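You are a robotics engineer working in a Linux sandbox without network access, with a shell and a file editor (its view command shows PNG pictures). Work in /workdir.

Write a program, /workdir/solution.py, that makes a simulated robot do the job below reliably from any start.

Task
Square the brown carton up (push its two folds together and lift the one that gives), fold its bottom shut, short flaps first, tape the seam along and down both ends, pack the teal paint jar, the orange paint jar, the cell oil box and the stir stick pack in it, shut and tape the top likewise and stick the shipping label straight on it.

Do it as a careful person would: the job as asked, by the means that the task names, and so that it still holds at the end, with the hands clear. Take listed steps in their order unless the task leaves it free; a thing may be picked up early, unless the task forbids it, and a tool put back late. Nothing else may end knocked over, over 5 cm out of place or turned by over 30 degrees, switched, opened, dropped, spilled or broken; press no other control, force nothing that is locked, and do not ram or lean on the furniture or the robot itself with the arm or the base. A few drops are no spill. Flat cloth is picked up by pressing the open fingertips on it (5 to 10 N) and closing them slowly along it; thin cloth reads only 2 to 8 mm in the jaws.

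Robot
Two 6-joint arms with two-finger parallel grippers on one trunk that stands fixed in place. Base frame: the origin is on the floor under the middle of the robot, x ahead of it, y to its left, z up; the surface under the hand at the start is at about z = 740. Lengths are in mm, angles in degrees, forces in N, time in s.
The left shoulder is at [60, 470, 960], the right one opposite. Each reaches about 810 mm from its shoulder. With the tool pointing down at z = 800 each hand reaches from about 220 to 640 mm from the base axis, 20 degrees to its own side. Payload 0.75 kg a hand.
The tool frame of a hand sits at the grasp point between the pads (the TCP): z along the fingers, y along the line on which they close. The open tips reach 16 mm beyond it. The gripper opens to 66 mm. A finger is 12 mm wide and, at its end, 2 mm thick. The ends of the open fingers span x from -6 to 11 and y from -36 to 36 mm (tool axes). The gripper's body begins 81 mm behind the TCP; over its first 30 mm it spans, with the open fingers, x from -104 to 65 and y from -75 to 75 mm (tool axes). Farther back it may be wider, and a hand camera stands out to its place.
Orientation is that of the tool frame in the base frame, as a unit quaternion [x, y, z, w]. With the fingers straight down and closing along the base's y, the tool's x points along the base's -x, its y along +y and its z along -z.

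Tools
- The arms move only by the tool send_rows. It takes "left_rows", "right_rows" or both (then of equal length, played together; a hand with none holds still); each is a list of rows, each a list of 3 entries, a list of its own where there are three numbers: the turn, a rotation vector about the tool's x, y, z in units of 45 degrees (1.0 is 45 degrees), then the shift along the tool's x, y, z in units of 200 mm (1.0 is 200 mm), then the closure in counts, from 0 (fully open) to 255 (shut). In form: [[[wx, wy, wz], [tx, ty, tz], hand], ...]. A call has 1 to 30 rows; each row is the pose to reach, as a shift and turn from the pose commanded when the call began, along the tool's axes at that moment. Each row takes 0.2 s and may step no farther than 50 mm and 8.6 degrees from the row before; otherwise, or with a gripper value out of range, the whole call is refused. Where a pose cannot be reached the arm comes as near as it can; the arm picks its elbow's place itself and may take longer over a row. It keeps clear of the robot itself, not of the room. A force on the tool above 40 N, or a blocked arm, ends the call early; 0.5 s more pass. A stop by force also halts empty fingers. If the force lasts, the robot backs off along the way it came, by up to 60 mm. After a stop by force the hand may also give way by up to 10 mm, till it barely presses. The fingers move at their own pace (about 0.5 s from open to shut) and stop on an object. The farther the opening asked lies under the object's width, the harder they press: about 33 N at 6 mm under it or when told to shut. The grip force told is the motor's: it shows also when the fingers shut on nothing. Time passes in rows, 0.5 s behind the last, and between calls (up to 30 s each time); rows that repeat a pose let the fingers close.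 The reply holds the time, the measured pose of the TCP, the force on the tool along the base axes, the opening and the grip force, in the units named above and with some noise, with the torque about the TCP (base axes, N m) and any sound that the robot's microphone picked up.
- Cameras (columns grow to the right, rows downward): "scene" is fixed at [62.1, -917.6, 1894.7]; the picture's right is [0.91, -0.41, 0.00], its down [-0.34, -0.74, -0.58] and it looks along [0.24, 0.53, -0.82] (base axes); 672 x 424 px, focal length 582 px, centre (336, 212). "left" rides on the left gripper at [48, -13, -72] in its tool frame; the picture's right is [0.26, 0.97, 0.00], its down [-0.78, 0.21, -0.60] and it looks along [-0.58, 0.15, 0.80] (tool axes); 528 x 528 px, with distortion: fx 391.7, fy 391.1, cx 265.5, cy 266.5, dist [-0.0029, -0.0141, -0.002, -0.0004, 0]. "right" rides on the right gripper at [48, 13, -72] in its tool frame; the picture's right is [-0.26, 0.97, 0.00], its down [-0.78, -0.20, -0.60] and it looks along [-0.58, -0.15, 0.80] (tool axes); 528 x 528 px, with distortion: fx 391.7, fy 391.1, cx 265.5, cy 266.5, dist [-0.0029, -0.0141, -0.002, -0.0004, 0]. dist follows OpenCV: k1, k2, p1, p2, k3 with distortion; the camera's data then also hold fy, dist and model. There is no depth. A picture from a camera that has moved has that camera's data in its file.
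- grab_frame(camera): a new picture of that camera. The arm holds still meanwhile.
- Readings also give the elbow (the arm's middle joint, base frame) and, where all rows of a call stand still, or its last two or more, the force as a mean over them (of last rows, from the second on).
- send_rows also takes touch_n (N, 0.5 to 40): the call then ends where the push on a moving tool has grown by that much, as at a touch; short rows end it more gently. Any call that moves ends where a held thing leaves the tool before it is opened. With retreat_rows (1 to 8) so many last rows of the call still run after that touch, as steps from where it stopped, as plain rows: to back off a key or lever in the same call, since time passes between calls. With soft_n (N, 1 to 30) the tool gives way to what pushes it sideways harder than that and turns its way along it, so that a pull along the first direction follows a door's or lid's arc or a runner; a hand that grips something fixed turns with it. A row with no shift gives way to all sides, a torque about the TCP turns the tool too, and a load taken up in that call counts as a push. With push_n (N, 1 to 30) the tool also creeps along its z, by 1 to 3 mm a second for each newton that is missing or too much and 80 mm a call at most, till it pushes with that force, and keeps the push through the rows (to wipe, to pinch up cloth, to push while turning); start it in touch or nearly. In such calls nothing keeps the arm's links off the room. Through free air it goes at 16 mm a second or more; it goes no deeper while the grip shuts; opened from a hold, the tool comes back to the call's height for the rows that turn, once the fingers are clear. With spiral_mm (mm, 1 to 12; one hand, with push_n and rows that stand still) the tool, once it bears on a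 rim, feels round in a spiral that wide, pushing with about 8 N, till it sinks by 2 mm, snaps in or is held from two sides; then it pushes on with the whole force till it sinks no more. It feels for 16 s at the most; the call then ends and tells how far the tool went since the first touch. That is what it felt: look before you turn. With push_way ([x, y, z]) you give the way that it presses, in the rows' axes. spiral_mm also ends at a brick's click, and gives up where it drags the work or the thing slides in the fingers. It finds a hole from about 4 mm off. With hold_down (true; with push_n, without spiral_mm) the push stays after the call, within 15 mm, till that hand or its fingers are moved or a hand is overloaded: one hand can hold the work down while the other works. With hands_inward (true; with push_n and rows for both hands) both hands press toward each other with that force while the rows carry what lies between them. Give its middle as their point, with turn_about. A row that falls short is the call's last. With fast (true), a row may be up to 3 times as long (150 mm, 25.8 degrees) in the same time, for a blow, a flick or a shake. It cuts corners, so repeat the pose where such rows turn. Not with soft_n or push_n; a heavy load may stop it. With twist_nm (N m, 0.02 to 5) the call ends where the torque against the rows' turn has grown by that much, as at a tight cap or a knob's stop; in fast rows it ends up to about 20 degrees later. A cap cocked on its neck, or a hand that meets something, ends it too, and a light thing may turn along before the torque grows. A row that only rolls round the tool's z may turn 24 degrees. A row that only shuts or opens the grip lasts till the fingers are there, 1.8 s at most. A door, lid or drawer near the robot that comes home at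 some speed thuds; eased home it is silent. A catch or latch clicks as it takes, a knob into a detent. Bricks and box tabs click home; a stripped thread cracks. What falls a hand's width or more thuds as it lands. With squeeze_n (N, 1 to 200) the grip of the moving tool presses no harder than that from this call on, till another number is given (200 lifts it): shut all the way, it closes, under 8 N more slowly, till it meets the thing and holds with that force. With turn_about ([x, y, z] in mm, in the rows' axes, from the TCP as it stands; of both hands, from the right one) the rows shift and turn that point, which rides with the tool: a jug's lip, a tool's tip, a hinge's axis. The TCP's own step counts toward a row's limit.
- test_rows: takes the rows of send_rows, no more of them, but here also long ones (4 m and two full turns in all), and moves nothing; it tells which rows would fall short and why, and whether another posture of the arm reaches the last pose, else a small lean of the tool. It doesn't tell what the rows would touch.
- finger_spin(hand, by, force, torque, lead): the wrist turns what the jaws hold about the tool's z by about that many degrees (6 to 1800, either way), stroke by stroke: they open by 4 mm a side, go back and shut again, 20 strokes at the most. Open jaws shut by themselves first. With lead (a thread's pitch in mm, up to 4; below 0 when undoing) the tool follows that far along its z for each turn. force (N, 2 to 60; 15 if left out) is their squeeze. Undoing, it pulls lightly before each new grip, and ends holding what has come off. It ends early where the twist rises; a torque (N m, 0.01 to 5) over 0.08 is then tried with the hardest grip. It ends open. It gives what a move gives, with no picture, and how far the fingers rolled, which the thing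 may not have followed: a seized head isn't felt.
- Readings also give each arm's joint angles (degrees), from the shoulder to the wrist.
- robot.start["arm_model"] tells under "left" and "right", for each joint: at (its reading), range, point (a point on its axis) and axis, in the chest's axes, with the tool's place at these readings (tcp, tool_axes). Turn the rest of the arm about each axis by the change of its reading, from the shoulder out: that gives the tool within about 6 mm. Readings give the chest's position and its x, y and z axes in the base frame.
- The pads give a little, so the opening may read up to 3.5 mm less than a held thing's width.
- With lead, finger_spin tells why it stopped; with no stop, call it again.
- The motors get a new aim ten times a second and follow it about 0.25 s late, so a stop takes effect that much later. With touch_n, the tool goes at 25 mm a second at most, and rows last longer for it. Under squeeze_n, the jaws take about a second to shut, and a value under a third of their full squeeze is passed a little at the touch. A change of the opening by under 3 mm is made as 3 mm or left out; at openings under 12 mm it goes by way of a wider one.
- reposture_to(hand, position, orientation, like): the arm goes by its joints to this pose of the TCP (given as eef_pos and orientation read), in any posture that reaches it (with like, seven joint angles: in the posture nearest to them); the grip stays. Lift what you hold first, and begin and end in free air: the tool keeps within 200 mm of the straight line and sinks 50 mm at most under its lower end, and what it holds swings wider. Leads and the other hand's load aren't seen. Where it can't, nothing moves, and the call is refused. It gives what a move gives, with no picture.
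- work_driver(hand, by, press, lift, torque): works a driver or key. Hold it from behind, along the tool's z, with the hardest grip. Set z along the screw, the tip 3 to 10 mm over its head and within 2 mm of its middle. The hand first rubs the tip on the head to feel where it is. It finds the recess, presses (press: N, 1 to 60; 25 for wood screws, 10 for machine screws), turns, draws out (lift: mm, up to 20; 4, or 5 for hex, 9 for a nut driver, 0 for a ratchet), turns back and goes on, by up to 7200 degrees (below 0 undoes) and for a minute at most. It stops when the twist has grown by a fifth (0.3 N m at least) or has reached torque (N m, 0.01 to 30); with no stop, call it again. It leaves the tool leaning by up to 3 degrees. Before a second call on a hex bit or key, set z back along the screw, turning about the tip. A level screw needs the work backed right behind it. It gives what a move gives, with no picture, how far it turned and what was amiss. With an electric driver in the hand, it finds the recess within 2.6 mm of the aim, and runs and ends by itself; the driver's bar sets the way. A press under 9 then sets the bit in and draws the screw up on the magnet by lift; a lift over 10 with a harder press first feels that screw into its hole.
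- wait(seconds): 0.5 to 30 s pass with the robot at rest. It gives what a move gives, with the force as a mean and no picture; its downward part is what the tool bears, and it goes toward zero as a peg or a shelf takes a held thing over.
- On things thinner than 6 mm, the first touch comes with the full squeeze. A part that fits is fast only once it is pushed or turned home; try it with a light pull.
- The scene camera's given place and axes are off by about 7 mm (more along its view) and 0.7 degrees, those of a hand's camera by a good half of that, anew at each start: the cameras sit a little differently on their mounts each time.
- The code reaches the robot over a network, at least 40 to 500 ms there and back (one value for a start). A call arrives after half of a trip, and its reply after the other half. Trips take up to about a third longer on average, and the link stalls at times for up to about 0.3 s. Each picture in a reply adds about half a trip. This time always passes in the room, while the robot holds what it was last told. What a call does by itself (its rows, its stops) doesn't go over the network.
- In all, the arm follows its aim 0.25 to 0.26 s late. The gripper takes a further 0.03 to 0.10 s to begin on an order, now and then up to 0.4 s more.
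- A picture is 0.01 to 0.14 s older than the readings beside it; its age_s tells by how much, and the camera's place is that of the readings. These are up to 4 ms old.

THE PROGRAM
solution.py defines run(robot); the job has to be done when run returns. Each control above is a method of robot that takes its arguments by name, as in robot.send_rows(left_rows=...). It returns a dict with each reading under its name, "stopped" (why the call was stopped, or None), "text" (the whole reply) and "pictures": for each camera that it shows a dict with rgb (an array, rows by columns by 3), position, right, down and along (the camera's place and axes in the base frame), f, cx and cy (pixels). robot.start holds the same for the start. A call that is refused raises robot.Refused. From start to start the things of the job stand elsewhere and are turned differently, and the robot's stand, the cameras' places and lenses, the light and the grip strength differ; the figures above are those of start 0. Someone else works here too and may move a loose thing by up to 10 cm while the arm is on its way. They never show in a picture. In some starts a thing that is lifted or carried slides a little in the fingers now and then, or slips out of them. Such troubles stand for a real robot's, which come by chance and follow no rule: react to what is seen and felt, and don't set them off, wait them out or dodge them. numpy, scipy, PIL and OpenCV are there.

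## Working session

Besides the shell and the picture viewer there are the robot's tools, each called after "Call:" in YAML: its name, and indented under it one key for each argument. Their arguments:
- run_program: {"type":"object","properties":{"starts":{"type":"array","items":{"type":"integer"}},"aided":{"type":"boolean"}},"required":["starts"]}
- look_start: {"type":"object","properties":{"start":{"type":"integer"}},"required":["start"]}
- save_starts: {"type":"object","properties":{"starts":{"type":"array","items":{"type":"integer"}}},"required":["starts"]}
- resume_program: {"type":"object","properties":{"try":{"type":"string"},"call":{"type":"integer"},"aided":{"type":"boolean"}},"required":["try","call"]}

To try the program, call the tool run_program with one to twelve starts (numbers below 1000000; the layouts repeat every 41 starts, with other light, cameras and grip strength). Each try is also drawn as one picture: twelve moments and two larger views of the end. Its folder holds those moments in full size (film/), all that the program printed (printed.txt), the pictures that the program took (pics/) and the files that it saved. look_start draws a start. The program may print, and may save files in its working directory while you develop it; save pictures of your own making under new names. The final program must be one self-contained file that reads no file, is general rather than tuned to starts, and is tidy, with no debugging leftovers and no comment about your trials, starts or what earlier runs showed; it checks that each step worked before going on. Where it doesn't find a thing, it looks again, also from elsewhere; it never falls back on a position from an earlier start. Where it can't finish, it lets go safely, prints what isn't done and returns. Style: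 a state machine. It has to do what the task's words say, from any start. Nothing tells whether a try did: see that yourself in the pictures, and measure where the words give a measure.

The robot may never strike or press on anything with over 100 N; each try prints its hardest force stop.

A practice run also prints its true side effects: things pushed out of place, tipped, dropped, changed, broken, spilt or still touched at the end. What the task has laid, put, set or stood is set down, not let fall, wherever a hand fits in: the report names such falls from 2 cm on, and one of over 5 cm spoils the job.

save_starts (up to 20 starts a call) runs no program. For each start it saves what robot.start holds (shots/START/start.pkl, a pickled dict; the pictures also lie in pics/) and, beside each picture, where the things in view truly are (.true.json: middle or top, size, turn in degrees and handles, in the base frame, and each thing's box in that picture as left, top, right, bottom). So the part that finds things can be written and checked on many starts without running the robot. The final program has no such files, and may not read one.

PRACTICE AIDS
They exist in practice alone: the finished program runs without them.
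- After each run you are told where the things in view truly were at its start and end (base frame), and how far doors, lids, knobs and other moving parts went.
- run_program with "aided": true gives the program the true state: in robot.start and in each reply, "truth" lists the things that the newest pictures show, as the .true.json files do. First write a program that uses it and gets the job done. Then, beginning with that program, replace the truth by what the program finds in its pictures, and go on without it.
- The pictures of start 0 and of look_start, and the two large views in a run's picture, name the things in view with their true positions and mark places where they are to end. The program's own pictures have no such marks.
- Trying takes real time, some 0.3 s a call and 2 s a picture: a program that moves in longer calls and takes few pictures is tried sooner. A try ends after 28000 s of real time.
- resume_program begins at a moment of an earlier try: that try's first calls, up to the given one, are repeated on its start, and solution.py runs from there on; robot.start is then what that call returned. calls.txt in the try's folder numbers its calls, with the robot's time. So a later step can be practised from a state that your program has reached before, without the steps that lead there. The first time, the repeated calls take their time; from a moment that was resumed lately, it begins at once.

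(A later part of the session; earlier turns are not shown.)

Call:
run_program:
  starts: [227,228,229,230,231,232,233,234,235,236,237,238]

```text
start 227: the program ran to its end; ended at 1936 s after 951 calls; force stops 0; side effects: none; picture: runs/147_start227/film.png
truly, at the start (base frame, mm): brown carton middle [407.0, -249.0, 742.0], turned -62.0 degrees; teal paint jar middle [340.0, 240.0, 769.0], turned -17.0 degrees; brown carton inside top [368.0, -270.0, 818.0], turned -62.0 degrees; orange paint jar middle [436.0, 212.0, 769.0], turned -17.0 degrees; cell oil box middle [297.0, 149.0, 766.0], turned -17.0 degrees; stir stick pack middle [396.0, 119.0, 761.0], turned -17.0 degrees; shipping label middle [575.0, 5.0, 815.0], turned -74.0 degrees; order board middle [372.0, 173.0, 744.0], turned -17.0 degrees; brown carton left bottom flap middle [318.0, -262.0, 748.0], turned to 0.0 degrees (shut 90.0, open 0.0); brown carton left wall middle [393.0, -222.0, 748.0], turned to 2.0 degrees (shut 90.0, open 0.0); brown carton front bottom flap middle [329.0, -291.0, 742.0], turned to 0.0 degrees (shut 90.0, open 0.0); brown carton left top flap middle [468.0, -183.0, 748.0], turned to 0.0 degrees (shut 90.0, open 0.0); brown carton front top flap middle [486.0, -207.0, 742.0], turned to 0.0 degrees (shut 90.0, open 0.0); brown carton back bottom flap middle [399.0, -423.0, 751.0], turned to 0.0 degrees (shut 90.0, open 0.0); brown carton back wall middle [478.0, -381.0, 751.0], turned to 178.0 degrees (shut 90.0, open 0.0); rumpled yellow t-shirt middle [607.0, 233.0, 776.0], its own corners (two of the hem, then the upper outer ends) [[607.0, 313.0, 742.0], [618.0, 241.0, 742.0], [514.0, 186.0, 741.0], [690.0, 288.0, 741.0]], the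 middle of its top edge [594.0, 151.0, 745.0], 19% lying open
truly, at the end (base frame, mm): brown carton middle [406.0, -162.0, 792.0], turned -38.0 degrees; shipping label middle [380.0, -196.0, 845.0], turned -128.0 degrees; brown carton back top flap middle [337.0, -255.0, 843.0], turned to 90.5 degrees (shut 90.0, open 0.0); red tape gun middle [454.0, -613.0, 777.0], turned -1.0 degrees; brown carton front top flap middle [382.0, -192.0, 843.0], turned to 90.5 degrees (shut 90.0, open 0.0); brown carton left top flap middle [306.0, -181.0, 837.0], turned to 93.8 degrees (shut 90.0, open 0.0); tape gun board middle [450.0, -625.0, 744.0], turned -94.0 degrees
truly, parts that move: brown carton left bottom flap turns from 90 (shut) to 0 (open) degrees: 0 at the start, 0 to 158.2 on the way, 89.7 at the end; brown carton left wall turns from 90 (shut) to 0 (open) degrees: 2 at the start, 2 to 135 on the way, 88.8 at the end; brown carton front bottom flap turns from 90 (shut) to 0 (open) degrees: 0 at the start, -2.3 to 90.6 on the way, 90 at the end; brown carton left top flap turns from 90 (shut) to 0 (open) degrees: 0 at the start, 0 to 158.7 on the way, 93.8 at the end; brown carton front top flap turns from 90 (shut) to 0 (open) degrees: 0 at the start, -1.9 to 90.6 on the way, 90.5 at the end; brown carton back bottom flap turns from 90 (shut) to 0 (open) degrees: 0 at the start, -17.4 to 90.7 on the way, 90 at the end; brown carton back wall turns from 90 (shut) to 0 (open) degrees: 178 at the start, 45 to 178 on the way, 91.2 at the end; brown carton back top flap turns from 90 (shut) to 0 (open) degrees: 0 at the start, -1.4 to 90.6 on the way, 90.5 at the end
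pack teal jar: the teal paint jar seems to have moved

start 228: the program ran to its end; ended at 2012 s after 926 calls; force stops 0; side effects: none; picture: runs/147_start228/film.png
truly, at the start (base frame, mm): brown carton middle [400.0, -217.0, 742.0], turned -90.0 degrees; teal paint jar middle [435.0, 69.0, 769.0], turned -177.0 degrees; brown carton inside top [355.0, -217.0, 818.0], turned -90.0 degrees; orange paint jar middle [335.0, 63.0, 769.0], turned -177.0 degrees; cell oil box middle [444.0, 169.0, 766.0], turned -177.0 degrees; stir stick pack middle [342.0, 164.0, 761.0], turned -177.0 degrees; shipping label middle [554.0, 3.0, 815.0], turned -90.0 degrees; brown carton left bottom flap middle [315.0, -187.0, 748.0], turned to 0.0 degrees (shut 90.0, open 0.0); brown carton left wall middle [400.0, -187.0, 748.0], turned to 2.0 degrees (shut 90.0, open 0.0); brown carton front bottom flap middle [311.0, -217.0, 742.0], turned to 0.0 degrees (shut 90.0, open 0.0); brown carton left top flap middle [485.0, -187.0, 748.0], turned to 0.0 degrees (shut 90.0, open 0.0); brown carton back wall middle [400.0, -367.0, 751.0], turned to 178.0 degrees (shut 90.0, open 0.0); brown carton back bottom flap middle [311.0, -367.0, 751.0], turned to 0.0 degrees (shut 90.0, open 0.0); brown carton front top flap middle [489.0, -217.0, 742.0], turned to 0.0 degrees (shut 90.0, open 0.0); order board middle [382.0, 121.0, 744.0], turned -177.0 degrees; brown carton right bottom flap middle [315.0, -397.0, 744.0], turned to -0.0 degrees (shut 90.0, open 0.0)
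truly, at the end (base frame, mm): brown carton middle [406.0, -104.0, 792.0], turned -38.0 degrees; shipping label middle [381.0, -137.0, 845.0], turned -126.0 degrees; brown carton right top flap middle [413.0, -209.0, 835.0], turned to 95.9 degrees (shut 90.0, open 0.0); red tape gun middle [448.0, -619.0, 777.0], turned 3.0 degrees; brown carton back top flap middle [337.0, -197.0, 843.0], turned to 90.5 degrees (shut 90.0, open 0.0); brown carton right wall middle [443.0, -232.0, 792.0], turned to 88.8 degrees (shut 90.0, open 0.0); brown carton back wall middle [313.0, -227.0, 792.0], turned to 91.2 degrees (shut 90.0, open 0.0); tape gun board middle [440.0, -627.0, 744.0], turned -90.0 degrees; brown carton front top flap middle [382.0, -134.0, 843.0], turned to 90.5 degrees (shut 90.0, open 0.0)
truly, parts that move: brown carton left bottom flap turns from 90 (shut) to 0 (open) degrees: 0 at the start, 0 to 161.1 on the way, 89.7 at the end; brown carton left wall turns from 90 (shut) to 0 (open) degrees: 2 at the start, 2 to 135 on the way, 88.8 at the end; brown carton front bottom flap turns from 90 (shut) to 0 (open) degrees: 0 at the start, -2.3 to 90.6 on the way, 90 at the end; brown carton left top flap turns from 90 (shut) to 0 (open) degrees: 0 at the start, 0 to 158.9 on the way, 95 at the end; brown carton back wall turns from 90 (shut) to 0 (open) degrees: 178 at the start, 45 to 178 on the way, 91.2 at the end; brown carton back bottom flap turns from 90 (shut) to 0 (open) degrees: 0 at the start, -17 to 90.8 on the way, 90 at the end; brown carton front top flap turns from 90 (shut) to 0 (open) degrees: 0 at the start, -1.7 to 90.6 on the way, 90.5 at the end; brown carton right bottom flap turns from 90 (shut) to 0 (open) degrees: -0 at the start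, -0 to 169.3 on the way, 89.7 at the end

start 229: the program ran to its end; ended at 1660 s after 935 calls; force stops 0; side effects: none; picture: runs/147_start229/film.png
truly, at the start (base frame, mm): teal paint jar middle [311.0, 23.0, 769.0], turned 81.0 degrees; brown carton inside top [341.0, -335.0, 818.0], turned -54.0 degrees; orange paint jar middle [327.0, 121.0, 769.0], turned 81.0 degrees; cell oil box middle [407.0, -8.0, 766.0], turned 81.0 degrees; stir stick pack middle [424.0, 94.0, 761.0], turned 81.0 degrees; shipping label middle [552.0, -142.0, 815.0], turned -98.0 degrees; order board middle [373.0, 63.0, 744.0], turned 81.0 degrees; brown carton back wall middle [465.0, -429.0, 751.0], turned to 178.0 degrees (shut 90.0, open 0.0); brown carton back bottom flap middle [394.0, -482.0, 751.0], turned to 0.0 degrees (shut 90.0, open 0.0); brown carton right bottom flap middle [415.0, -504.0, 744.0], turned to -0.0 degrees (shut 90.0, open 0.0); brown carton back top flap middle [537.0, -377.0, 751.0], turned to 0.0 degrees (shut 90.0, open 0.0); brown carton front bottom flap middle [305.0, -361.0, 742.0], turned to 0.0 degrees (shut 90.0, open 0.0); brown carton left wall middle [359.0, -284.0, 748.0], turned to 2.0 degrees (shut 90.0, open 0.0); brown carton left bottom flap middle [291.0, -334.0, 748.0], turned to 0.0 degrees (shut 90.0, open 0.0); brown carton left top flap middle [428.0, -234.0, 748.0], turned to 0.0 degrees (shut 90.0, open 0.0); brown carton front top flap middle [449.0, -256.0, 742.0], turned to 0.0 degrees (shut 90.0, open 0.0)
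truly, at the end (base frame, mm): brown carton middle [401.0, -218.0, 792.0], turned -37.0 degrees; shipping label middle [376.0, -253.0, 845.0], turned 52.0 degrees; brown carton back top flap middle [336.0, -314.0, 843.0], turned to 90.3 degrees (shut 90.0, open 0.0); brown carton right top flap middle [411.0, -323.0, 838.0], turned to 92.3 degrees (shut 90.0, open 0.0); brown carton front top flap middle [378.0, -249.0, 843.0], turned to 90.3 degrees (shut 90.0, open 0.0); brown carton back wall middle [313.0, -345.0, 792.0], turned to 92.0 degrees (shut 90.0, open 0.0); brown carton right wall middle [443.0, -345.0, 792.0], turned to 88.0 degrees (shut 90.0, open 0.0); brown carton left top flap middle [302.0, -240.0, 839.0], turned to 90.1 degrees (shut 90.0, open 0.0); brown carton left wall middle [271.0, -218.0, 792.0], turned to 88.0 degrees (shut 90.0, open 0.0); red tape gun middle [452.0, -729.0, 777.0], turned 10.0 degrees
truly, parts that move: brown carton back wall turns from 90 (shut) to 0 (open) degrees: 178 at the start, 45 to 178 on the way, 92 at the end; brown carton back bottom flap turns from 90 (shut) to 0 (open) degrees: 0 at the start, -17.2 to 90.5 on the way, 90 at the end; brown carton right bottom flap turns from 90 (shut) to 0 (open) degrees: -0 at the start, -0 to 168.6 on the way, 89.7 at the end; brown carton back top flap turns from 90 (shut) to 0 (open) degrees: 0 at the start, -1.2 to 90.4 on the way, 90.3 at the end; brown carton front bottom flap turns from 90 (shut) to 0 (open) degrees: 0 at the start, -2.1 to 90.4 on the way, 90 at the end; brown carton left wall turns from 90 (shut) to 0 (open) degrees: 2 at the start, 2 to 135 on the way, 88 at the end; brown carton left bottom flap turns from 90 (shut) to 0 (open) degrees: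 0 at the start, 0 to 160.7 on the way, 89.7 at the end; brown carton left top flap turns from 90 (shut) to 0 (open) degrees: 0 at the start, 0 to 157.6 on the way, 90.1 at the end

start 230: the program ran to its end; ended at 1802 s after 978 calls; force stops 0; side effects: none; picture: runs/147_start230/film.png
truly, at the start (base frame, mm): brown carton middle [433.0, -253.0, 742.0], turned -110.0 degrees; teal paint jar middle [423.0, 110.0, 769.0], turned -83.0 degrees; brown carton inside top [391.0, -238.0, 818.0], turned -110.0 degrees; orange paint jar middle [435.0, 11.0, 769.0], turned -83.0 degrees; cell oil box middle [322.0, 112.0, 766.0], turned -83.0 degrees; stir stick pack middle [335.0, 10.0, 761.0], turned -83.0 degrees; shipping label middle [562.0, 7.0, 815.0], turned -90.0 degrees; order board middle [375.0, 54.0, 744.0], turned -83.0 degrees; brown carton back wall middle [383.0, -394.0, 751.0], turned to 178.0 degrees (shut 90.0, open 0.0); brown carton back top flap middle [466.0, -424.0, 751.0], turned to 0.0 degrees (shut 90.0, open 0.0); brown carton back bottom flap middle [299.0, -364.0, 751.0], turned to 0.0 degrees (shut 90.0, open 0.0); brown carton left wall middle [443.0, -224.0, 748.0], turned to 2.0 degrees (shut 90.0, open 0.0); label feeder middle [588.0, 7.0, 777.0], turned -90.0 degrees; brown carton front top flap middle [517.0, -282.0, 742.0], turned to 0.0 degrees (shut 90.0, open 0.0); brown carton left top flap middle [523.0, -253.0, 748.0], turned to 0.0 degrees (shut 90.0, open 0.0); brown carton front bottom flap middle [349.0, -223.0, 742.0], turned to 0.0 degrees (shut 90.0, open 0.0)
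truly, at the end (base frame, mm): brown carton middle [410.0, -150.0, 792.0], turned -39.0 degrees; shipping label middle [381.0, -184.0, 845.0], turned -129.0 degrees; brown carton right top flap middle [416.0, -255.0, 837.0], turned to 93.0 degrees (shut 90.0, open 0.0); brown carton back top flap middle [340.0, -242.0, 843.0], turned to 90.4 degrees (shut 90.0, open 0.0); brown carton back wall middle [316.0, -272.0, 792.0], turned to 91.3 degrees (shut 90.0, open 0.0); red tape gun middle [432.0, -625.0, 777.0], turned -2.0 degrees; brown carton front top flap middle [386.0, -180.0, 843.0], turned to 90.5 degrees (shut 90.0, open 0.0); tape gun board middle [420.0, -626.0, 744.0], turned -92.0 degrees; brown carton left top flap middle [310.0, -167.0, 837.0], turned to 93.4 degrees (shut 90.0, open 0.0)
truly, parts that move: brown carton back wall turns from 90 (shut) to 0 (open) degrees: 178 at the start, 45 to 178 on the way, 91.3 at the end; brown carton back top flap turns from 90 (shut) to 0 (open) degrees: 0 at the start, -2.1 to 90.5 on the way, 90.4 at the end; brown carton back bottom flap turns from 90 (shut) to 0 (open) degrees: 0 at the start, -16.7 to 90.6 on the way, 90 at the end; brown carton left wall turns from 90 (shut) to 0 (open) degrees: 2 at the start, 2 to 135 on the way, 88.7 at the end; brown carton front top flap turns from 90 (shut) to 0 (open) degrees: 0 at the start, -1.3 to 90.6 on the way, 90.5 at the end; brown carton left top flap turns from 90 (shut) to 0 (open) degrees: 0 at the start, 0 to 159.7 on the way, 93.4 at the end; brown carton front bottom flap turns from 90 (shut) to 0 (open) degrees: 0 at the start, -2.2 to 90.5 on the way, 90 at the end; brown carton left bottom flap turns from 90 (shut) to 0 (open) degrees: 0 at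 the start, 0 to 158.1 on the way, 89.7 at the end
tape bottom: stopped in row 7 (right hand): the held thing left the tool; the commanded pose is now the measured one

start 231: the program ran to its end; ended at 1675 s after 946 calls; force stops 0; side effects: none; picture: runs/147_start231/film.png
truly, at the start (base frame, mm): teal paint jar middle [430.0, 126.0, 769.0], turned -98.0 degrees; brown carton inside top [319.0, -248.0, 818.0], turned -96.0 degrees; orange paint jar middle [416.0, 27.0, 769.0], turned -98.0 degrees; cell oil box middle [333.0, 155.0, 766.0], turned -98.0 degrees; stir stick pack middle [319.0, 53.0, 761.0], turned -98.0 degrees; shipping label middle [542.0, 1.0, 815.0], turned -89.0 degrees; order board middle [369.0, 84.0, 744.0], turned -98.0 degrees; brown carton back top flap middle [437.0, -410.0, 751.0], turned to 0.0 degrees (shut 90.0, open 0.0); brown carton front top flap middle [452.0, -261.0, 742.0], turned to 0.0 degrees (shut 90.0, open 0.0); brown carton back wall middle [348.0, -401.0, 751.0], turned to 178.0 degrees (shut 90.0, open 0.0); brown carton left top flap middle [451.0, -231.0, 748.0], turned to 0.0 degrees (shut 90.0, open 0.0); brown carton left wall middle [366.0, -222.0, 748.0], turned to 2.0 degrees (shut 90.0, open 0.0); label feeder middle [568.0, 2.0, 777.0], turned -89.0 degrees; brown carton back bottom flap middle [260.0, -392.0, 751.0], turned to 0.0 degrees (shut 90.0, open 0.0); brown carton front bottom flap middle [275.0, -243.0, 742.0], turned to 0.0 degrees (shut 90.0, open 0.0); brown carton left bottom flap middle [282.0, -214.0, 748.0], turned to 0.0 degrees (shut 90.0, open 0.0)
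truly, at the end (base frame, mm): brown carton middle [411.0, -117.0, 792.0], turned -38.0 degrees; shipping label middle [383.0, -152.0, 845.0], turned -128.0 degrees; brown carton right top flap middle [420.0, -222.0, 839.0], turned to 90.9 degrees (shut 90.0, open 0.0); brown carton back top flap middle [345.0, -211.0, 843.0], turned to 90.3 degrees (shut 90.0, open 0.0); red tape gun middle [459.0, -611.0, 777.0], turned -7.0 degrees; brown carton back wall middle [321.0, -242.0, 792.0], turned to 92.2 degrees (shut 90.0, open 0.0); tape gun board middle [449.0, -620.0, 744.0], turned -100.0 degrees; brown carton front top flap middle [388.0, -147.0, 843.0], turned to 90.3 degrees (shut 90.0, open 0.0); brown carton left top flap middle [313.0, -136.0, 839.0], turned to 90.0 degrees (shut 90.0, open 0.0)
truly, parts that move: brown carton back top flap turns from 90 (shut) to 0 (open) degrees: 0 at the start, -1.2 to 90.4 on the way, 90.3 at the end; brown carton front top flap turns from 90 (shut) to 0 (open) degrees: 0 at the start, -1.3 to 90.4 on the way, 90.3 at the end; brown carton back wall turns from 90 (shut) to 0 (open) degrees: 178 at the start, 45 to 178 on the way, 92.2 at the end; brown carton left top flap turns from 90 (shut) to 0 (open) degrees: 0 at the start, 0 to 160.2 on the way, 90 at the end; brown carton left wall turns from 90 (shut) to 0 (open) degrees: 2 at the start, 2 to 135 on the way, 87.8 at the end; brown carton back bottom flap turns from 90 (shut) to 0 (open) degrees: 0 at the start, -19.1 to 90.5 on the way, 90 at the end; brown carton front bottom flap turns from 90 (shut) to 0 (open) degrees: 0 at the start, -2.1 to 90.4 on the way, 90 at the end; brown carton left bottom flap turns from 90 (shut) to 0 (open) degrees: 0 at the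 start, 0 to 159.1 on the way, 89.7 at the end

start 232: the program ran to its end; ended at 1801 s after 1055 calls; force stops 0; side effects: none; picture: runs/147_start232/film.png
truly, at the start (base frame, mm): teal paint jar middle [431.0, 28.0, 769.0], turned -88.0 degrees; brown carton inside top [315.0, -368.0, 818.0], turned -77.0 degrees; orange paint jar middle [435.0, -72.0, 769.0], turned -88.0 degrees; cell oil box middle [331.0, 39.0, 766.0], turned -88.0 degrees; stir stick pack middle [335.0, -64.0, 761.0], turned -88.0 degrees; shipping label middle [553.0, -119.0, 815.0], turned -98.0 degrees; order board middle [378.0, -24.0, 744.0], turned -88.0 degrees; brown carton back wall middle [391.0, -505.0, 751.0], turned to 178.0 degrees (shut 90.0, open 0.0); brown carton back bottom flap middle [304.0, -524.0, 751.0], turned to 0.0 degrees (shut 90.0, open 0.0); brown carton right wall middle [398.0, -535.0, 744.0], turned to 2.0 degrees (shut 90.0, open 0.0); brown carton right bottom flap middle [315.0, -553.0, 744.0], turned to -0.0 degrees (shut 90.0, open 0.0); brown carton back top flap middle [478.0, -486.0, 751.0], turned to 0.0 degrees (shut 90.0, open 0.0); brown carton left wall middle [352.0, -329.0, 748.0], turned to 2.0 degrees (shut 90.0, open 0.0); brown carton front bottom flap middle [272.0, -378.0, 742.0], turned to 0.0 degrees (shut 90.0, open 0.0); brown carton left bottom flap middle [269.0, -348.0, 748.0], turned to 0.0 degrees (shut 90.0, open 0.0); brown carton right top flap middle [480.0, -516.0, 744.0], turned to -0.0 degrees (shut 90.0, open 0.0)
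truly, at the end (base frame, mm): brown carton middle [405.0, -218.0, 792.0], turned -37.0 degrees; shipping label middle [378.0, -255.0, 845.0], turned -126.0 degrees; brown carton back top flap middle [338.0, -313.0, 843.0], turned to 90.4 degrees (shut 90.0, open 0.0); brown carton right top flap middle [414.0, -323.0, 837.0], turned to 93.0 degrees (shut 90.0, open 0.0); brown carton front top flap middle [382.0, -249.0, 843.0], turned to 90.4 degrees (shut 90.0, open 0.0); brown carton back wall middle [315.0, -343.0, 792.0], turned to 91.6 degrees (shut 90.0, open 0.0); brown carton right wall middle [445.0, -345.0, 792.0], turned to 88.4 degrees (shut 90.0, open 0.0); brown carton left top flap middle [306.0, -239.0, 838.0], turned to 91.3 degrees (shut 90.0, open 0.0); brown carton left wall middle [274.0, -217.0, 792.0], turned to 88.4 degrees (shut 90.0, open 0.0)
truly, parts that move: brown carton back wall turns from 90 (shut) to 0 (open) degrees: 178 at the start, 45 to 178 on the way, 91.6 at the end; brown carton back bottom flap turns from 90 (shut) to 0 (open) degrees: 0 at the start, -16.4 to 90.5 on the way, 90 at the end; brown carton right wall turns from 90 (shut) to 0 (open) degrees: 2 at the start, 2 to 135 on the way, 88.4 at the end; brown carton right bottom flap turns from 90 (shut) to 0 (open) degrees: -0 at the start, -0 to 168.4 on the way, 89.7 at the end; brown carton back top flap turns from 90 (shut) to 0 (open) degrees: 0 at the start, -0.9 to 90.5 on the way, 90.4 at the end; brown carton left wall turns from 90 (shut) to 0 (open) degrees: 2 at the start, 2 to 135 on the way, 88.4 at the end; brown carton front bottom flap turns from 90 (shut) to 0 (open) degrees: 0 at the start, -2.1 to 90.4 on the way, 90 at the end; brown carton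 left bottom flap turns from 90 (shut) to 0 (open) degrees: 0 at the start, 0 to 158.5 on the way, 89.7 at the end
pack cell oil: stopped in row 7 (left hand): the held thing left the tool; the commanded pose is now the measured one
pack cell oil: the cell oil box seems to have moved
tape top: stopped in row 13 (right hand): the held thing left the tool; the commanded pose is now the measured one

start 233: the program ran to its end; ended at 1612 s after 915 calls; force stops 0; side effects: none; picture: runs/147_start233/film.png
truly, at the start (base frame, mm): brown carton middle [461.0, -124.0, 742.0], turned -88.0 degrees; teal paint jar middle [490.0, 182.0, 769.0], turned -103.0 degrees; brown carton inside top [417.0, -126.0, 818.0], turned -88.0 degrees; orange paint jar middle [468.0, 85.0, 769.0], turned -103.0 degrees; cell oil box middle [395.0, 219.0, 766.0], turned -103.0 degrees; stir stick pack middle [373.0, 119.0, 761.0], turned -103.0 degrees; shipping label middle [621.0, 131.0, 815.0], turned -83.0 degrees; brown carton left bottom flap middle [375.0, -98.0, 748.0], turned to 0.0 degrees (shut 90.0, open 0.0); brown carton front bottom flap middle [372.0, -128.0, 742.0], turned to 0.0 degrees (shut 90.0, open 0.0); order board middle [425.0, 146.0, 744.0], turned -103.0 degrees; brown carton left wall middle [460.0, -94.0, 748.0], turned to 2.0 degrees (shut 90.0, open 0.0); brown carton back bottom flap middle [379.0, -278.0, 751.0], turned to 0.0 degrees (shut 90.0, open 0.0); brown carton right bottom flap middle [384.0, -308.0, 744.0], turned to -0.0 degrees (shut 90.0, open 0.0); brown carton back wall middle [467.0, -274.0, 751.0], turned to 178.0 degrees (shut 90.0, open 0.0); brown carton left top flap middle [545.0, -91.0, 748.0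], turned to 0.0 degrees (shut 90.0, open 0.0); brown carton front top flap middle [550.0, -121.0, 742.0], turned to 0.0 degrees (shut 90.0, open 0.0)
truly, at the end (base frame, mm): brown carton middle [455.0, -109.0, 792.0], turned -38.0 degrees; shipping label middle [427.0, -144.0, 845.0], turned -129.0 degrees; red tape gun middle [488.0, -510.0, 777.0], turned 2.0 degrees; brown carton back top flap middle [383.0, -200.0, 843.0], turned to 90.5 degrees (shut 90.0, open 0.0); tape gun board middle [484.0, -521.0, 744.0], turned -90.0 degrees; brown carton back wall middle [360.0, -230.0, 792.0], turned to 89.9 degrees (shut 90.0, open 0.0); brown carton front top flap middle [431.0, -139.0, 843.0], turned to 90.6 degrees (shut 90.0, open 0.0)
truly, parts that move: brown carton left bottom flap turns from 90 (shut) to 0 (open) degrees: 0 at the start, 0 to 156.1 on the way, 89.7 at the end; brown carton front bottom flap turns from 90 (shut) to 0 (open) degrees: 0 at the start, -2.6 to 90.7 on the way, 90 at the end; brown carton left wall turns from 90 (shut) to 0 (open) degrees: 2 at the start, 2 to 135 on the way, 90.1 at the end; brown carton back bottom flap turns from 90 (shut) to 0 (open) degrees: 0 at the start, -18 to 90.6 on the way, 90 at the end; brown carton right bottom flap turns from 90 (shut) to 0 (open) degrees: -0 at the start, -0 to 169.2 on the way, 89.7 at the end; brown carton back wall turns from 90 (shut) to 0 (open) degrees: 178 at the start, 45 to 178 on the way, 89.9 at the end; brown carton left top flap turns from 90 (shut) to 0 (open) degrees: 0 at the start, 0 to 161.2 on the way, 93.8 at the end; brown carton front top flap turns from 90 (shut) to 0 (open) degrees: 0 at the start, -1.8 to 90.6 on the way, 90.6 at the end

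start 234: the program ran to its end; ended at 2050 s after 1003 calls; force stops 0; side effects: none; picture: runs/147_start234/film.png
truly, at the start (base frame, mm): brown carton middle [422.0, -131.0, 742.0], turned -79.0 degrees; teal paint jar middle [474.0, 173.0, 769.0], turned -94.0 degrees; brown carton inside top [378.0, -139.0, 818.0], turned -79.0 degrees; orange paint jar middle [466.0, 74.0, 769.0], turned -94.0 degrees; cell oil box middle [375.0, 196.0, 766.0], turned -94.0 degrees; stir stick pack middle [367.0, 93.0, 761.0], turned -94.0 degrees; shipping label middle [583.0, 100.0, 815.0], turned -108.0 degrees; brown carton left bottom flap middle [333.0, -117.0, 748.0], turned to 0.0 degrees (shut 90.0, open 0.0); brown carton front bottom flap middle [335.0, -148.0, 742.0], turned to 0.0 degrees (shut 90.0, open 0.0); brown carton left wall middle [416.0, -101.0, 748.0], turned to 2.0 degrees (shut 90.0, open 0.0); order board middle [415.0, 128.0, 744.0], turned -94.0 degrees; brown carton left top flap middle [500.0, -85.0, 748.0], turned to 0.0 degrees (shut 90.0, open 0.0); brown carton back bottom flap middle [364.0, -295.0, 751.0], turned to 0.0 degrees (shut 90.0, open 0.0); brown carton front top flap middle [509.0, -114.0, 742.0], turned to 0.0 degrees (shut 90.0, open 0.0); brown carton back wall middle [451.0, -278.0, 751.0], turned to 178.0 degrees (shut 90.0, open 0.0); brown carton right bottom flap middle [373.0, -324.0, 744.0], turned to -0.0 degrees (shut 90.0, open 0.0)
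truly, at the end (base frame, mm): brown carton middle [458.0, -104.0, 792.0], turned -38.0 degrees; shipping label middle [431.0, -137.0, 845.0], turned -129.0 degrees; red tape gun middle [482.0, -507.0, 777.0], turned 4.0 degrees; brown carton back top flap middle [385.0, -194.0, 843.0], turned to 90.5 degrees (shut 90.0, open 0.0); tape gun board middle [478.0, -516.0, 744.0], turned -88.0 degrees; brown carton back wall middle [361.0, -224.0, 792.0], turned to 89.5 degrees (shut 90.0, open 0.0); brown carton right wall middle [493.0, -231.0, 792.0], turned to 90.5 degrees (shut 90.0, open 0.0); brown carton front top flap middle [435.0, -134.0, 843.0], turned to 90.6 degrees (shut 90.0, open 0.0); brown carton left top flap middle [356.0, -122.0, 836.0], turned to 94.0 degrees (shut 90.0, open 0.0)
truly, parts that move: brown carton left bottom flap turns from 90 (shut) to 0 (open) degrees: 0 at the start, 0 to 159.8 on the way, 89.7 at the end; brown carton front bottom flap turns from 90 (shut) to 0 (open) degrees: 0 at the start, -2.1 to 90.7 on the way, 90 at the end; brown carton left wall turns from 90 (shut) to 0 (open) degrees: 2 at the start, 2 to 135 on the way, 90.5 at the end; brown carton left top flap turns from 90 (shut) to 0 (open) degrees: 0 at the start, 0 to 157.5 on the way, 94 at the end; brown carton back bottom flap turns from 90 (shut) to 0 (open) degrees: 0 at the start, -16.3 to 90.7 on the way, 90 at the end; brown carton front top flap turns from 90 (shut) to 0 (open) degrees: 0 at the start, -1.6 to 90.7 on the way, 90.6 at the end; brown carton back wall turns from 90 (shut) to 0 (open) degrees: 178 at the start, 45 to 178 on the way, 89.5 at the end; brown carton right bottom flap turns from 90 (shut) to 0 (open) degrees: -0 at the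 start, -0 to 168.3 on the way, 89.7 at the end
square up: a finger slipped over its fold

start 235: the program ran to its end; ended at 1871 s after 983 calls; force stops 0; side effects: none; picture: runs/147_start235/film.png
truly, at the start (base frame, mm): brown carton middle [552.0, -200.0, 742.0], turned -103.0 degrees; teal paint jar middle [508.0, 110.0, 769.0], turned -93.0 degrees; brown carton inside top [509.0, -190.0, 818.0], turned -103.0 degrees; orange paint jar middle [502.0, 10.0, 769.0], turned -93.0 degrees; cell oil box middle [409.0, 131.0, 766.0], turned -93.0 degrees; stir stick pack middle [403.0, 28.0, 761.0], turned -93.0 degrees; shipping label middle [614.0, 79.0, 815.0], turned -79.0 degrees; brown carton back bottom flap middle [433.0, -326.0, 751.0], turned to 0.0 degrees (shut 90.0, open 0.0); brown carton back wall middle [519.0, -346.0, 751.0], turned to 178.0 degrees (shut 90.0, open 0.0); brown carton front bottom flap middle [466.0, -180.0, 742.0], turned to 0.0 degrees (shut 90.0, open 0.0); brown carton right wall middle [512.0, -375.0, 744.0], turned to 2.0 degrees (shut 90.0, open 0.0); brown carton left bottom flap middle [476.0, -151.0, 748.0], turned to 0.0 degrees (shut 90.0, open 0.0); brown carton left wall middle [559.0, -170.0, 748.0], turned to 2.0 degrees (shut 90.0, open 0.0); brown carton back top flap middle [606.0, -365.0, 751.0], turned to 0.0 degrees (shut 90.0, open 0.0); brown carton front top flap middle [639.0, -219.0, 742.0], turned to 0.0 degrees (shut 90.0, open 0.0); brown carton left top flap middle [642.0, -189.0, 748.0], turned to 0.0 degrees (shut 90.0, open 0.0)
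truly, at the end (base frame, mm): brown carton middle [479.0, -141.0, 792.0], turned -41.0 degrees; shipping label middle [451.0, -172.0, 845.0], turned -131.0 degrees; brown carton back top flap middle [404.0, -229.0, 843.0], turned to 90.5 degrees (shut 90.0, open 0.0); brown carton right top flap middle [481.0, -244.0, 836.0], turned to 94.1 degrees (shut 90.0, open 0.0); brown carton back wall middle [379.0, -257.0, 792.0], turned to 90.3 degrees (shut 90.0, open 0.0); brown carton right wall middle [510.0, -269.0, 792.0], turned to 89.7 degrees (shut 90.0, open 0.0); brown carton front top flap middle [454.0, -170.0, 843.0], turned to 90.5 degrees (shut 90.0, open 0.0); red tape gun middle [553.0, -571.0, 777.0], turned -21.0 degrees; brown carton left top flap middle [377.0, -154.0, 837.0], turned to 93.2 degrees (shut 90.0, open 0.0); tape gun board middle [548.0, -571.0, 744.0], turned -112.0 degrees
truly, parts that move: brown carton back bottom flap turns from 90 (shut) to 0 (open) degrees: 0 at the start, -17 to 90.6 on the way, 90 at the end; brown carton back wall turns from 90 (shut) to 0 (open) degrees: 178 at the start, 45 to 178 on the way, 90.3 at the end; brown carton front bottom flap turns from 90 (shut) to 0 (open) degrees: 0 at the start, -2.1 to 90.6 on the way, 90 at the end; brown carton right wall turns from 90 (shut) to 0 (open) degrees: 2 at the start, 2 to 135 on the way, 89.7 at the end; brown carton left bottom flap turns from 90 (shut) to 0 (open) degrees: 0 at the start, 0 to 159.6 on the way, 89.7 at the end; brown carton left wall turns from 90 (shut) to 0 (open) degrees: 2 at the start, 2 to 135 on the way, 89.7 at the end; brown carton back top flap turns from 90 (shut) to 0 (open) degrees: 0 at the start, -1.7 to 90.6 on the way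, 90.5 at the end; brown carton front top flap turns from 90 (shut) to 0 (open) degrees: 0 at the start, -1.4 to 90.6 on the way, 90.5 at the end

start 236: the program ran to its end; ended at 2040 s after 1022 calls; force stops 0; side effects: none; picture: runs/147_start236/film.png
truly, at the start (base frame, mm): brown carton middle [386.0, -336.0, 742.0], turned -96.0 degrees; teal paint jar middle [425.0, -50.0, 769.0], turned -108.0 degrees; brown carton inside top [341.0, -331.0, 818.0], turned -96.0 degrees; orange paint jar middle [394.0, -146.0, 769.0], turned -108.0 degrees; cell oil box middle [334.0, -6.0, 766.0], turned -108.0 degrees; stir stick pack middle [303.0, -104.0, 761.0], turned -108.0 degrees; shipping label middle [577.0, -29.0, 815.0], turned -92.0 degrees; brown carton back bottom flap middle [282.0, -476.0, 751.0], turned to 0.0 degrees (shut 90.0, open 0.0); brown carton front bottom flap middle [297.0, -327.0, 742.0], turned to 0.0 degrees (shut 90.0, open 0.0); brown carton left bottom flap middle [304.0, -297.0, 748.0], turned to 0.0 degrees (shut 90.0, open 0.0); brown carton back wall middle [371.0, -485.0, 751.0], turned to 178.0 degrees (shut 90.0, open 0.0); brown carton right bottom flap middle [283.0, -506.0, 744.0], turned to -0.0 degrees (shut 90.0, open 0.0); order board middle [357.0, -82.0, 744.0], turned -108.0 degrees; brown carton left wall middle [389.0, -306.0, 748.0], turned to 2.0 degrees (shut 90.0, open 0.0); brown carton right wall middle [368.0, -515.0, 744.0], turned to 2.0 degrees (shut 90.0, open 0.0); brown carton back top flap middle [459.0, -494.0, 751.0], turned to 0.0 degrees (shut 90.0, open 0.0)
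truly, at the end (base frame, mm): brown carton middle [409.0, -302.0, 792.0], turned -43.0 degrees; shipping label middle [381.0, -330.0, 845.0], turned -129.0 degrees; brown carton back top flap middle [335.0, -391.0, 843.0], turned to 90.4 degrees (shut 90.0, open 0.0); brown carton right top flap middle [409.0, -408.0, 836.0], turned to 95.4 degrees (shut 90.0, open 0.0); brown carton front top flap middle [383.0, -330.0, 843.0], turned to 90.3 degrees (shut 90.0, open 0.0); brown carton left top flap middle [310.0, -313.0, 839.0], turned to 90.7 degrees (shut 90.0, open 0.0); brown carton right wall middle [438.0, -433.0, 792.0], turned to 87.5 degrees (shut 90.0, open 0.0); brown carton back wall middle [310.0, -419.0, 792.0], turned to 92.5 degrees (shut 90.0, open 0.0); brown carton left wall middle [280.0, -288.0, 792.0], turned to 87.5 degrees (shut 90.0, open 0.0); brown carton front bottom flap middle [383.0, -330.0, 742.0], turned to 90.0 degrees (shut 90.0, open 0.0); red tape gun middle [434.0, -708.0, 777.0], turned -1.0 degrees
truly, parts that move: brown carton back bottom flap turns from 90 (shut) to 0 (open) degrees: 0 at the start, -17.5 to 90.5 on the way, 90 at the end; brown carton front bottom flap turns from 90 (shut) to 0 (open) degrees: 0 at the start, -2.1 to 90.4 on the way, 90 at the end; brown carton left bottom flap turns from 90 (shut) to 0 (open) degrees: 0 at the start, 0 to 162.5 on the way, 89.7 at the end; brown carton back wall turns from 90 (shut) to 0 (open) degrees: 178 at the start, 45 to 178 on the way, 92.5 at the end; brown carton right bottom flap turns from 90 (shut) to 0 (open) degrees: -0 at the start, -0 to 168.6 on the way, 89.7 at the end; brown carton left wall turns from 90 (shut) to 0 (open) degrees: 2 at the start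, 2 to 135 on the way, 87.5 at the end; brown carton right wall turns from 90 (shut) to 0 (open) degrees: 2 at the start, 2 to 135 on the way, 87.5 at the end; brown carton back top flap turns from 90 (shut) to 0 (open) degrees: 0 at the start, -1.3 to 90.5 on the way, 90.4 at the end

start 237: the program ran to its end; ended at 1864 s after 956 calls; force stops 0; side effects: none; picture: runs/147_start237/film.png
truly, at the start (base frame, mm): brown carton middle [449.0, -116.0, 742.0], turned -84.0 degrees; teal paint jar middle [334.0, 62.0, 769.0], turned 92.0 degrees; brown carton inside top [404.0, -121.0, 818.0], turned -84.0 degrees; orange paint jar middle [330.0, 161.0, 769.0], turned 92.0 degrees; cell oil box middle [435.0, 51.0, 766.0], turned 92.0 degrees; stir stick pack middle [430.0, 154.0, 761.0], turned 92.0 degrees; shipping label middle [580.0, 117.0, 815.0], turned -97.0 degrees; brown carton left bottom flap middle [361.0, -96.0, 748.0], turned to 0.0 degrees (shut 90.0, open 0.0); brown carton front bottom flap middle [360.0, -126.0, 742.0], turned to 0.0 degrees (shut 90.0, open 0.0); brown carton left wall middle [445.0, -86.0, 748.0], turned to 2.0 degrees (shut 90.0, open 0.0); order board middle [387.0, 114.0, 744.0], turned 92.0 degrees; brown carton back bottom flap middle [377.0, -275.0, 751.0], turned to 0.0 degrees (shut 90.0, open 0.0); brown carton back wall middle [465.0, -265.0, 751.0], turned to 178.0 degrees (shut 90.0, open 0.0); brown carton left top flap middle [530.0, -77.0, 748.0], turned to 0.0 degrees (shut 90.0, open 0.0); brown carton front top flap middle [537.0, -106.0, 742.0], turned to 0.0 degrees (shut 90.0, open 0.0); brown carton back top flap middle [553.0, -255.0, 751.0], turned to 0.0 degrees (shut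 90.0, open 0.0)
truly, at the end (base frame, mm): brown carton middle [406.0, -102.0, 792.0], turned -38.0 degrees; shipping label middle [379.0, -134.0, 845.0], turned -127.0 degrees; red tape gun middle [444.0, -497.0, 777.0], turned 3.0 degrees; tape gun board middle [439.0, -507.0, 744.0], turned -91.0 degrees; brown carton back top flap middle [334.0, -192.0, 843.0], turned to 90.7 degrees (shut 90.0, open 0.0); brown carton right wall middle [442.0, -228.0, 792.0], turned to 90.2 degrees (shut 90.0, open 0.0); brown carton back wall middle [311.0, -222.0, 792.0], turned to 89.8 degrees (shut 90.0, open 0.0); brown carton front top flap middle [382.0, -132.0, 843.0], turned to 90.8 degrees (shut 90.0, open 0.0); rumpled yellow t-shirt middle [607.0, 333.0, 776.0], its own corners (two of the hem, then the upper outer ends) [[607.0, 413.0, 742.0], [618.0, 340.0, 742.0], [515.0, 286.0, 741.0], [690.0, 388.0, 741.0]], the middle of its top edge [594.0, 251.0, 745.0], 19% lying open
truly, parts that move: brown carton left bottom flap turns from 90 (shut) to 0 (open) degrees: 0 at the start, 0 to 157.3 on the way, 89.7 at the end; brown carton front bottom flap turns from 90 (shut) to 0 (open) degrees: 0 at the start, -2.9 to 90.7 on the way, 90 at the end; brown carton left wall turns from 90 (shut) to 0 (open) degrees: 2 at the start, 2 to 135 on the way, 90.2 at the end; brown carton back bottom flap turns from 90 (shut) to 0 (open) degrees: 0 at the start, -17.3 to 90.7 on the way, 90 at the end; brown carton back wall turns from 90 (shut) to 0 (open) degrees: 178 at the start, 45 to 178 on the way, 89.8 at the end; brown carton left top flap turns from 90 (shut) to 0 (open) degrees: 0 at the start, 0 to 158.6 on the way, 96.5 at the end; brown carton front top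 flap turns from 90 (shut) to 0 (open) degrees: 0 at the start, -1.9 to 90.9 on the way, 90.8 at the end; brown carton back top flap turns from 90 (shut) to 0 (open) degrees: 0 at the start, -1.4 to 90.8 on the way, 90.7 at the end

start 238: the program ran to its end; ended at 2390 s after 1274 calls; force stops 0; side effects: none; picture: runs/147_start238/film.png
truly, at the start (base frame, mm): brown carton middle [436.0, -271.0, 742.0], turned 1.0 degrees; teal paint jar middle [302.0, 136.0, 769.0], turned 14.0 degrees; brown carton inside top [437.0, -315.0, 818.0], turned 1.0 degrees; orange paint jar middle [399.0, 160.0, 769.0], turned 14.0 degrees; cell oil box middle [312.0, 36.0, 766.0], turned 14.0 degrees; stir stick pack middle [412.0, 60.0, 761.0], turned 14.0 degrees; shipping label middle [579.0, -34.0, 815.0], turned -101.0 degrees; order board middle [364.0, 95.0, 744.0], turned 14.0 degrees; brown carton left wall middle [406.0, -271.0, 748.0], turned to 2.0 degrees (shut 90.0, open 0.0); brown carton left top flap middle [405.0, -186.0, 748.0], turned to 0.0 degrees (shut 90.0, open 0.0); brown carton left bottom flap middle [407.0, -356.0, 748.0], turned to 0.0 degrees (shut 90.0, open 0.0); brown carton front top flap middle [435.0, -182.0, 742.0], turned to 0.0 degrees (shut 90.0, open 0.0); brown carton front bottom flap middle [437.0, -360.0, 742.0], turned to 0.0 degrees (shut 90.0, open 0.0); label feeder middle [604.0, -39.0, 777.0], turned -101.0 degrees; rumpled yellow t-shirt middle [607.0, 183.0, 776.0], its own corners (two of the hem, then the upper outer ends) [[607.0, 263.0, 742.0], [618.0, 191.0, 742.0], [514.0, 136.0, 741.0], [690.0, 238.0, 741.0]], the middle of its top edge [594.0, 101.0, 745.0], 19% lying open; brown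 carton back wall middle [586.0, -269.0, 751.0], turned to 178.0 degrees (shut 90.0, open 0.0)
truly, at the end (base frame, mm): brown carton middle [409.0, -105.0, 792.0], turned -38.0 degrees; shipping label middle [384.0, -138.0, 845.0], turned -128.0 degrees; brown carton right top flap middle [415.0, -208.0, 836.0], turned to 95.1 degrees (shut 90.0, open 0.0); brown carton back top flap middle [337.0, -196.0, 843.0], turned to 90.6 degrees (shut 90.0, open 0.0); brown carton right wall middle [445.0, -232.0, 792.0], turned to 89.9 degrees (shut 90.0, open 0.0); brown carton back wall middle [313.0, -226.0, 792.0], turned to 90.1 degrees (shut 90.0, open 0.0); red tape gun middle [457.0, -691.0, 777.0], turned 24.0 degrees; brown carton front top flap middle [385.0, -135.0, 843.0], turned to 90.6 degrees (shut 90.0, open 0.0)
truly, parts that move: brown carton left wall turns from 90 (shut) to 0 (open) degrees: 2 at the start, 2 to 135 on the way, 89.9 at the end; brown carton left top flap turns from 90 (shut) to 0 (open) degrees: 0 at the start, 0 to 155.4 on the way, 94 at the end; brown carton left bottom flap turns from 90 (shut) to 0 (open) degrees: 0 at the start, 0 to 157.3 on the way, 89.7 at the end; brown carton front top flap turns from 90 (shut) to 0 (open) degrees: 0 at the start, -1.5 to 90.7 on the way, 90.6 at the end; brown carton front bottom flap turns from 90 (shut) to 0 (open) degrees: 0 at the start, -2.8 to 90.7 on the way, 90 at the end; brown carton back wall turns from 90 (shut) to 0 (open) degrees: 178 at the start, 45 to 178 on the way, 90.1 at the end; brown carton back top flap turns from 90 (shut) to 0 (open) degrees: 0 at the start, -1.3 to 90.7 on the way, 90.6 at the end; brown carton back bottom flap turns from 90 (shut) to 0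 (open) degrees: 0 at the start, -17 to 90.7 on the way, 90 at the end
bring carton: the flat carton cannot be brought within reach
bring carton: the flat carton cannot be brought within reach
bring carton: the flat carton cannot be brought within reach
```

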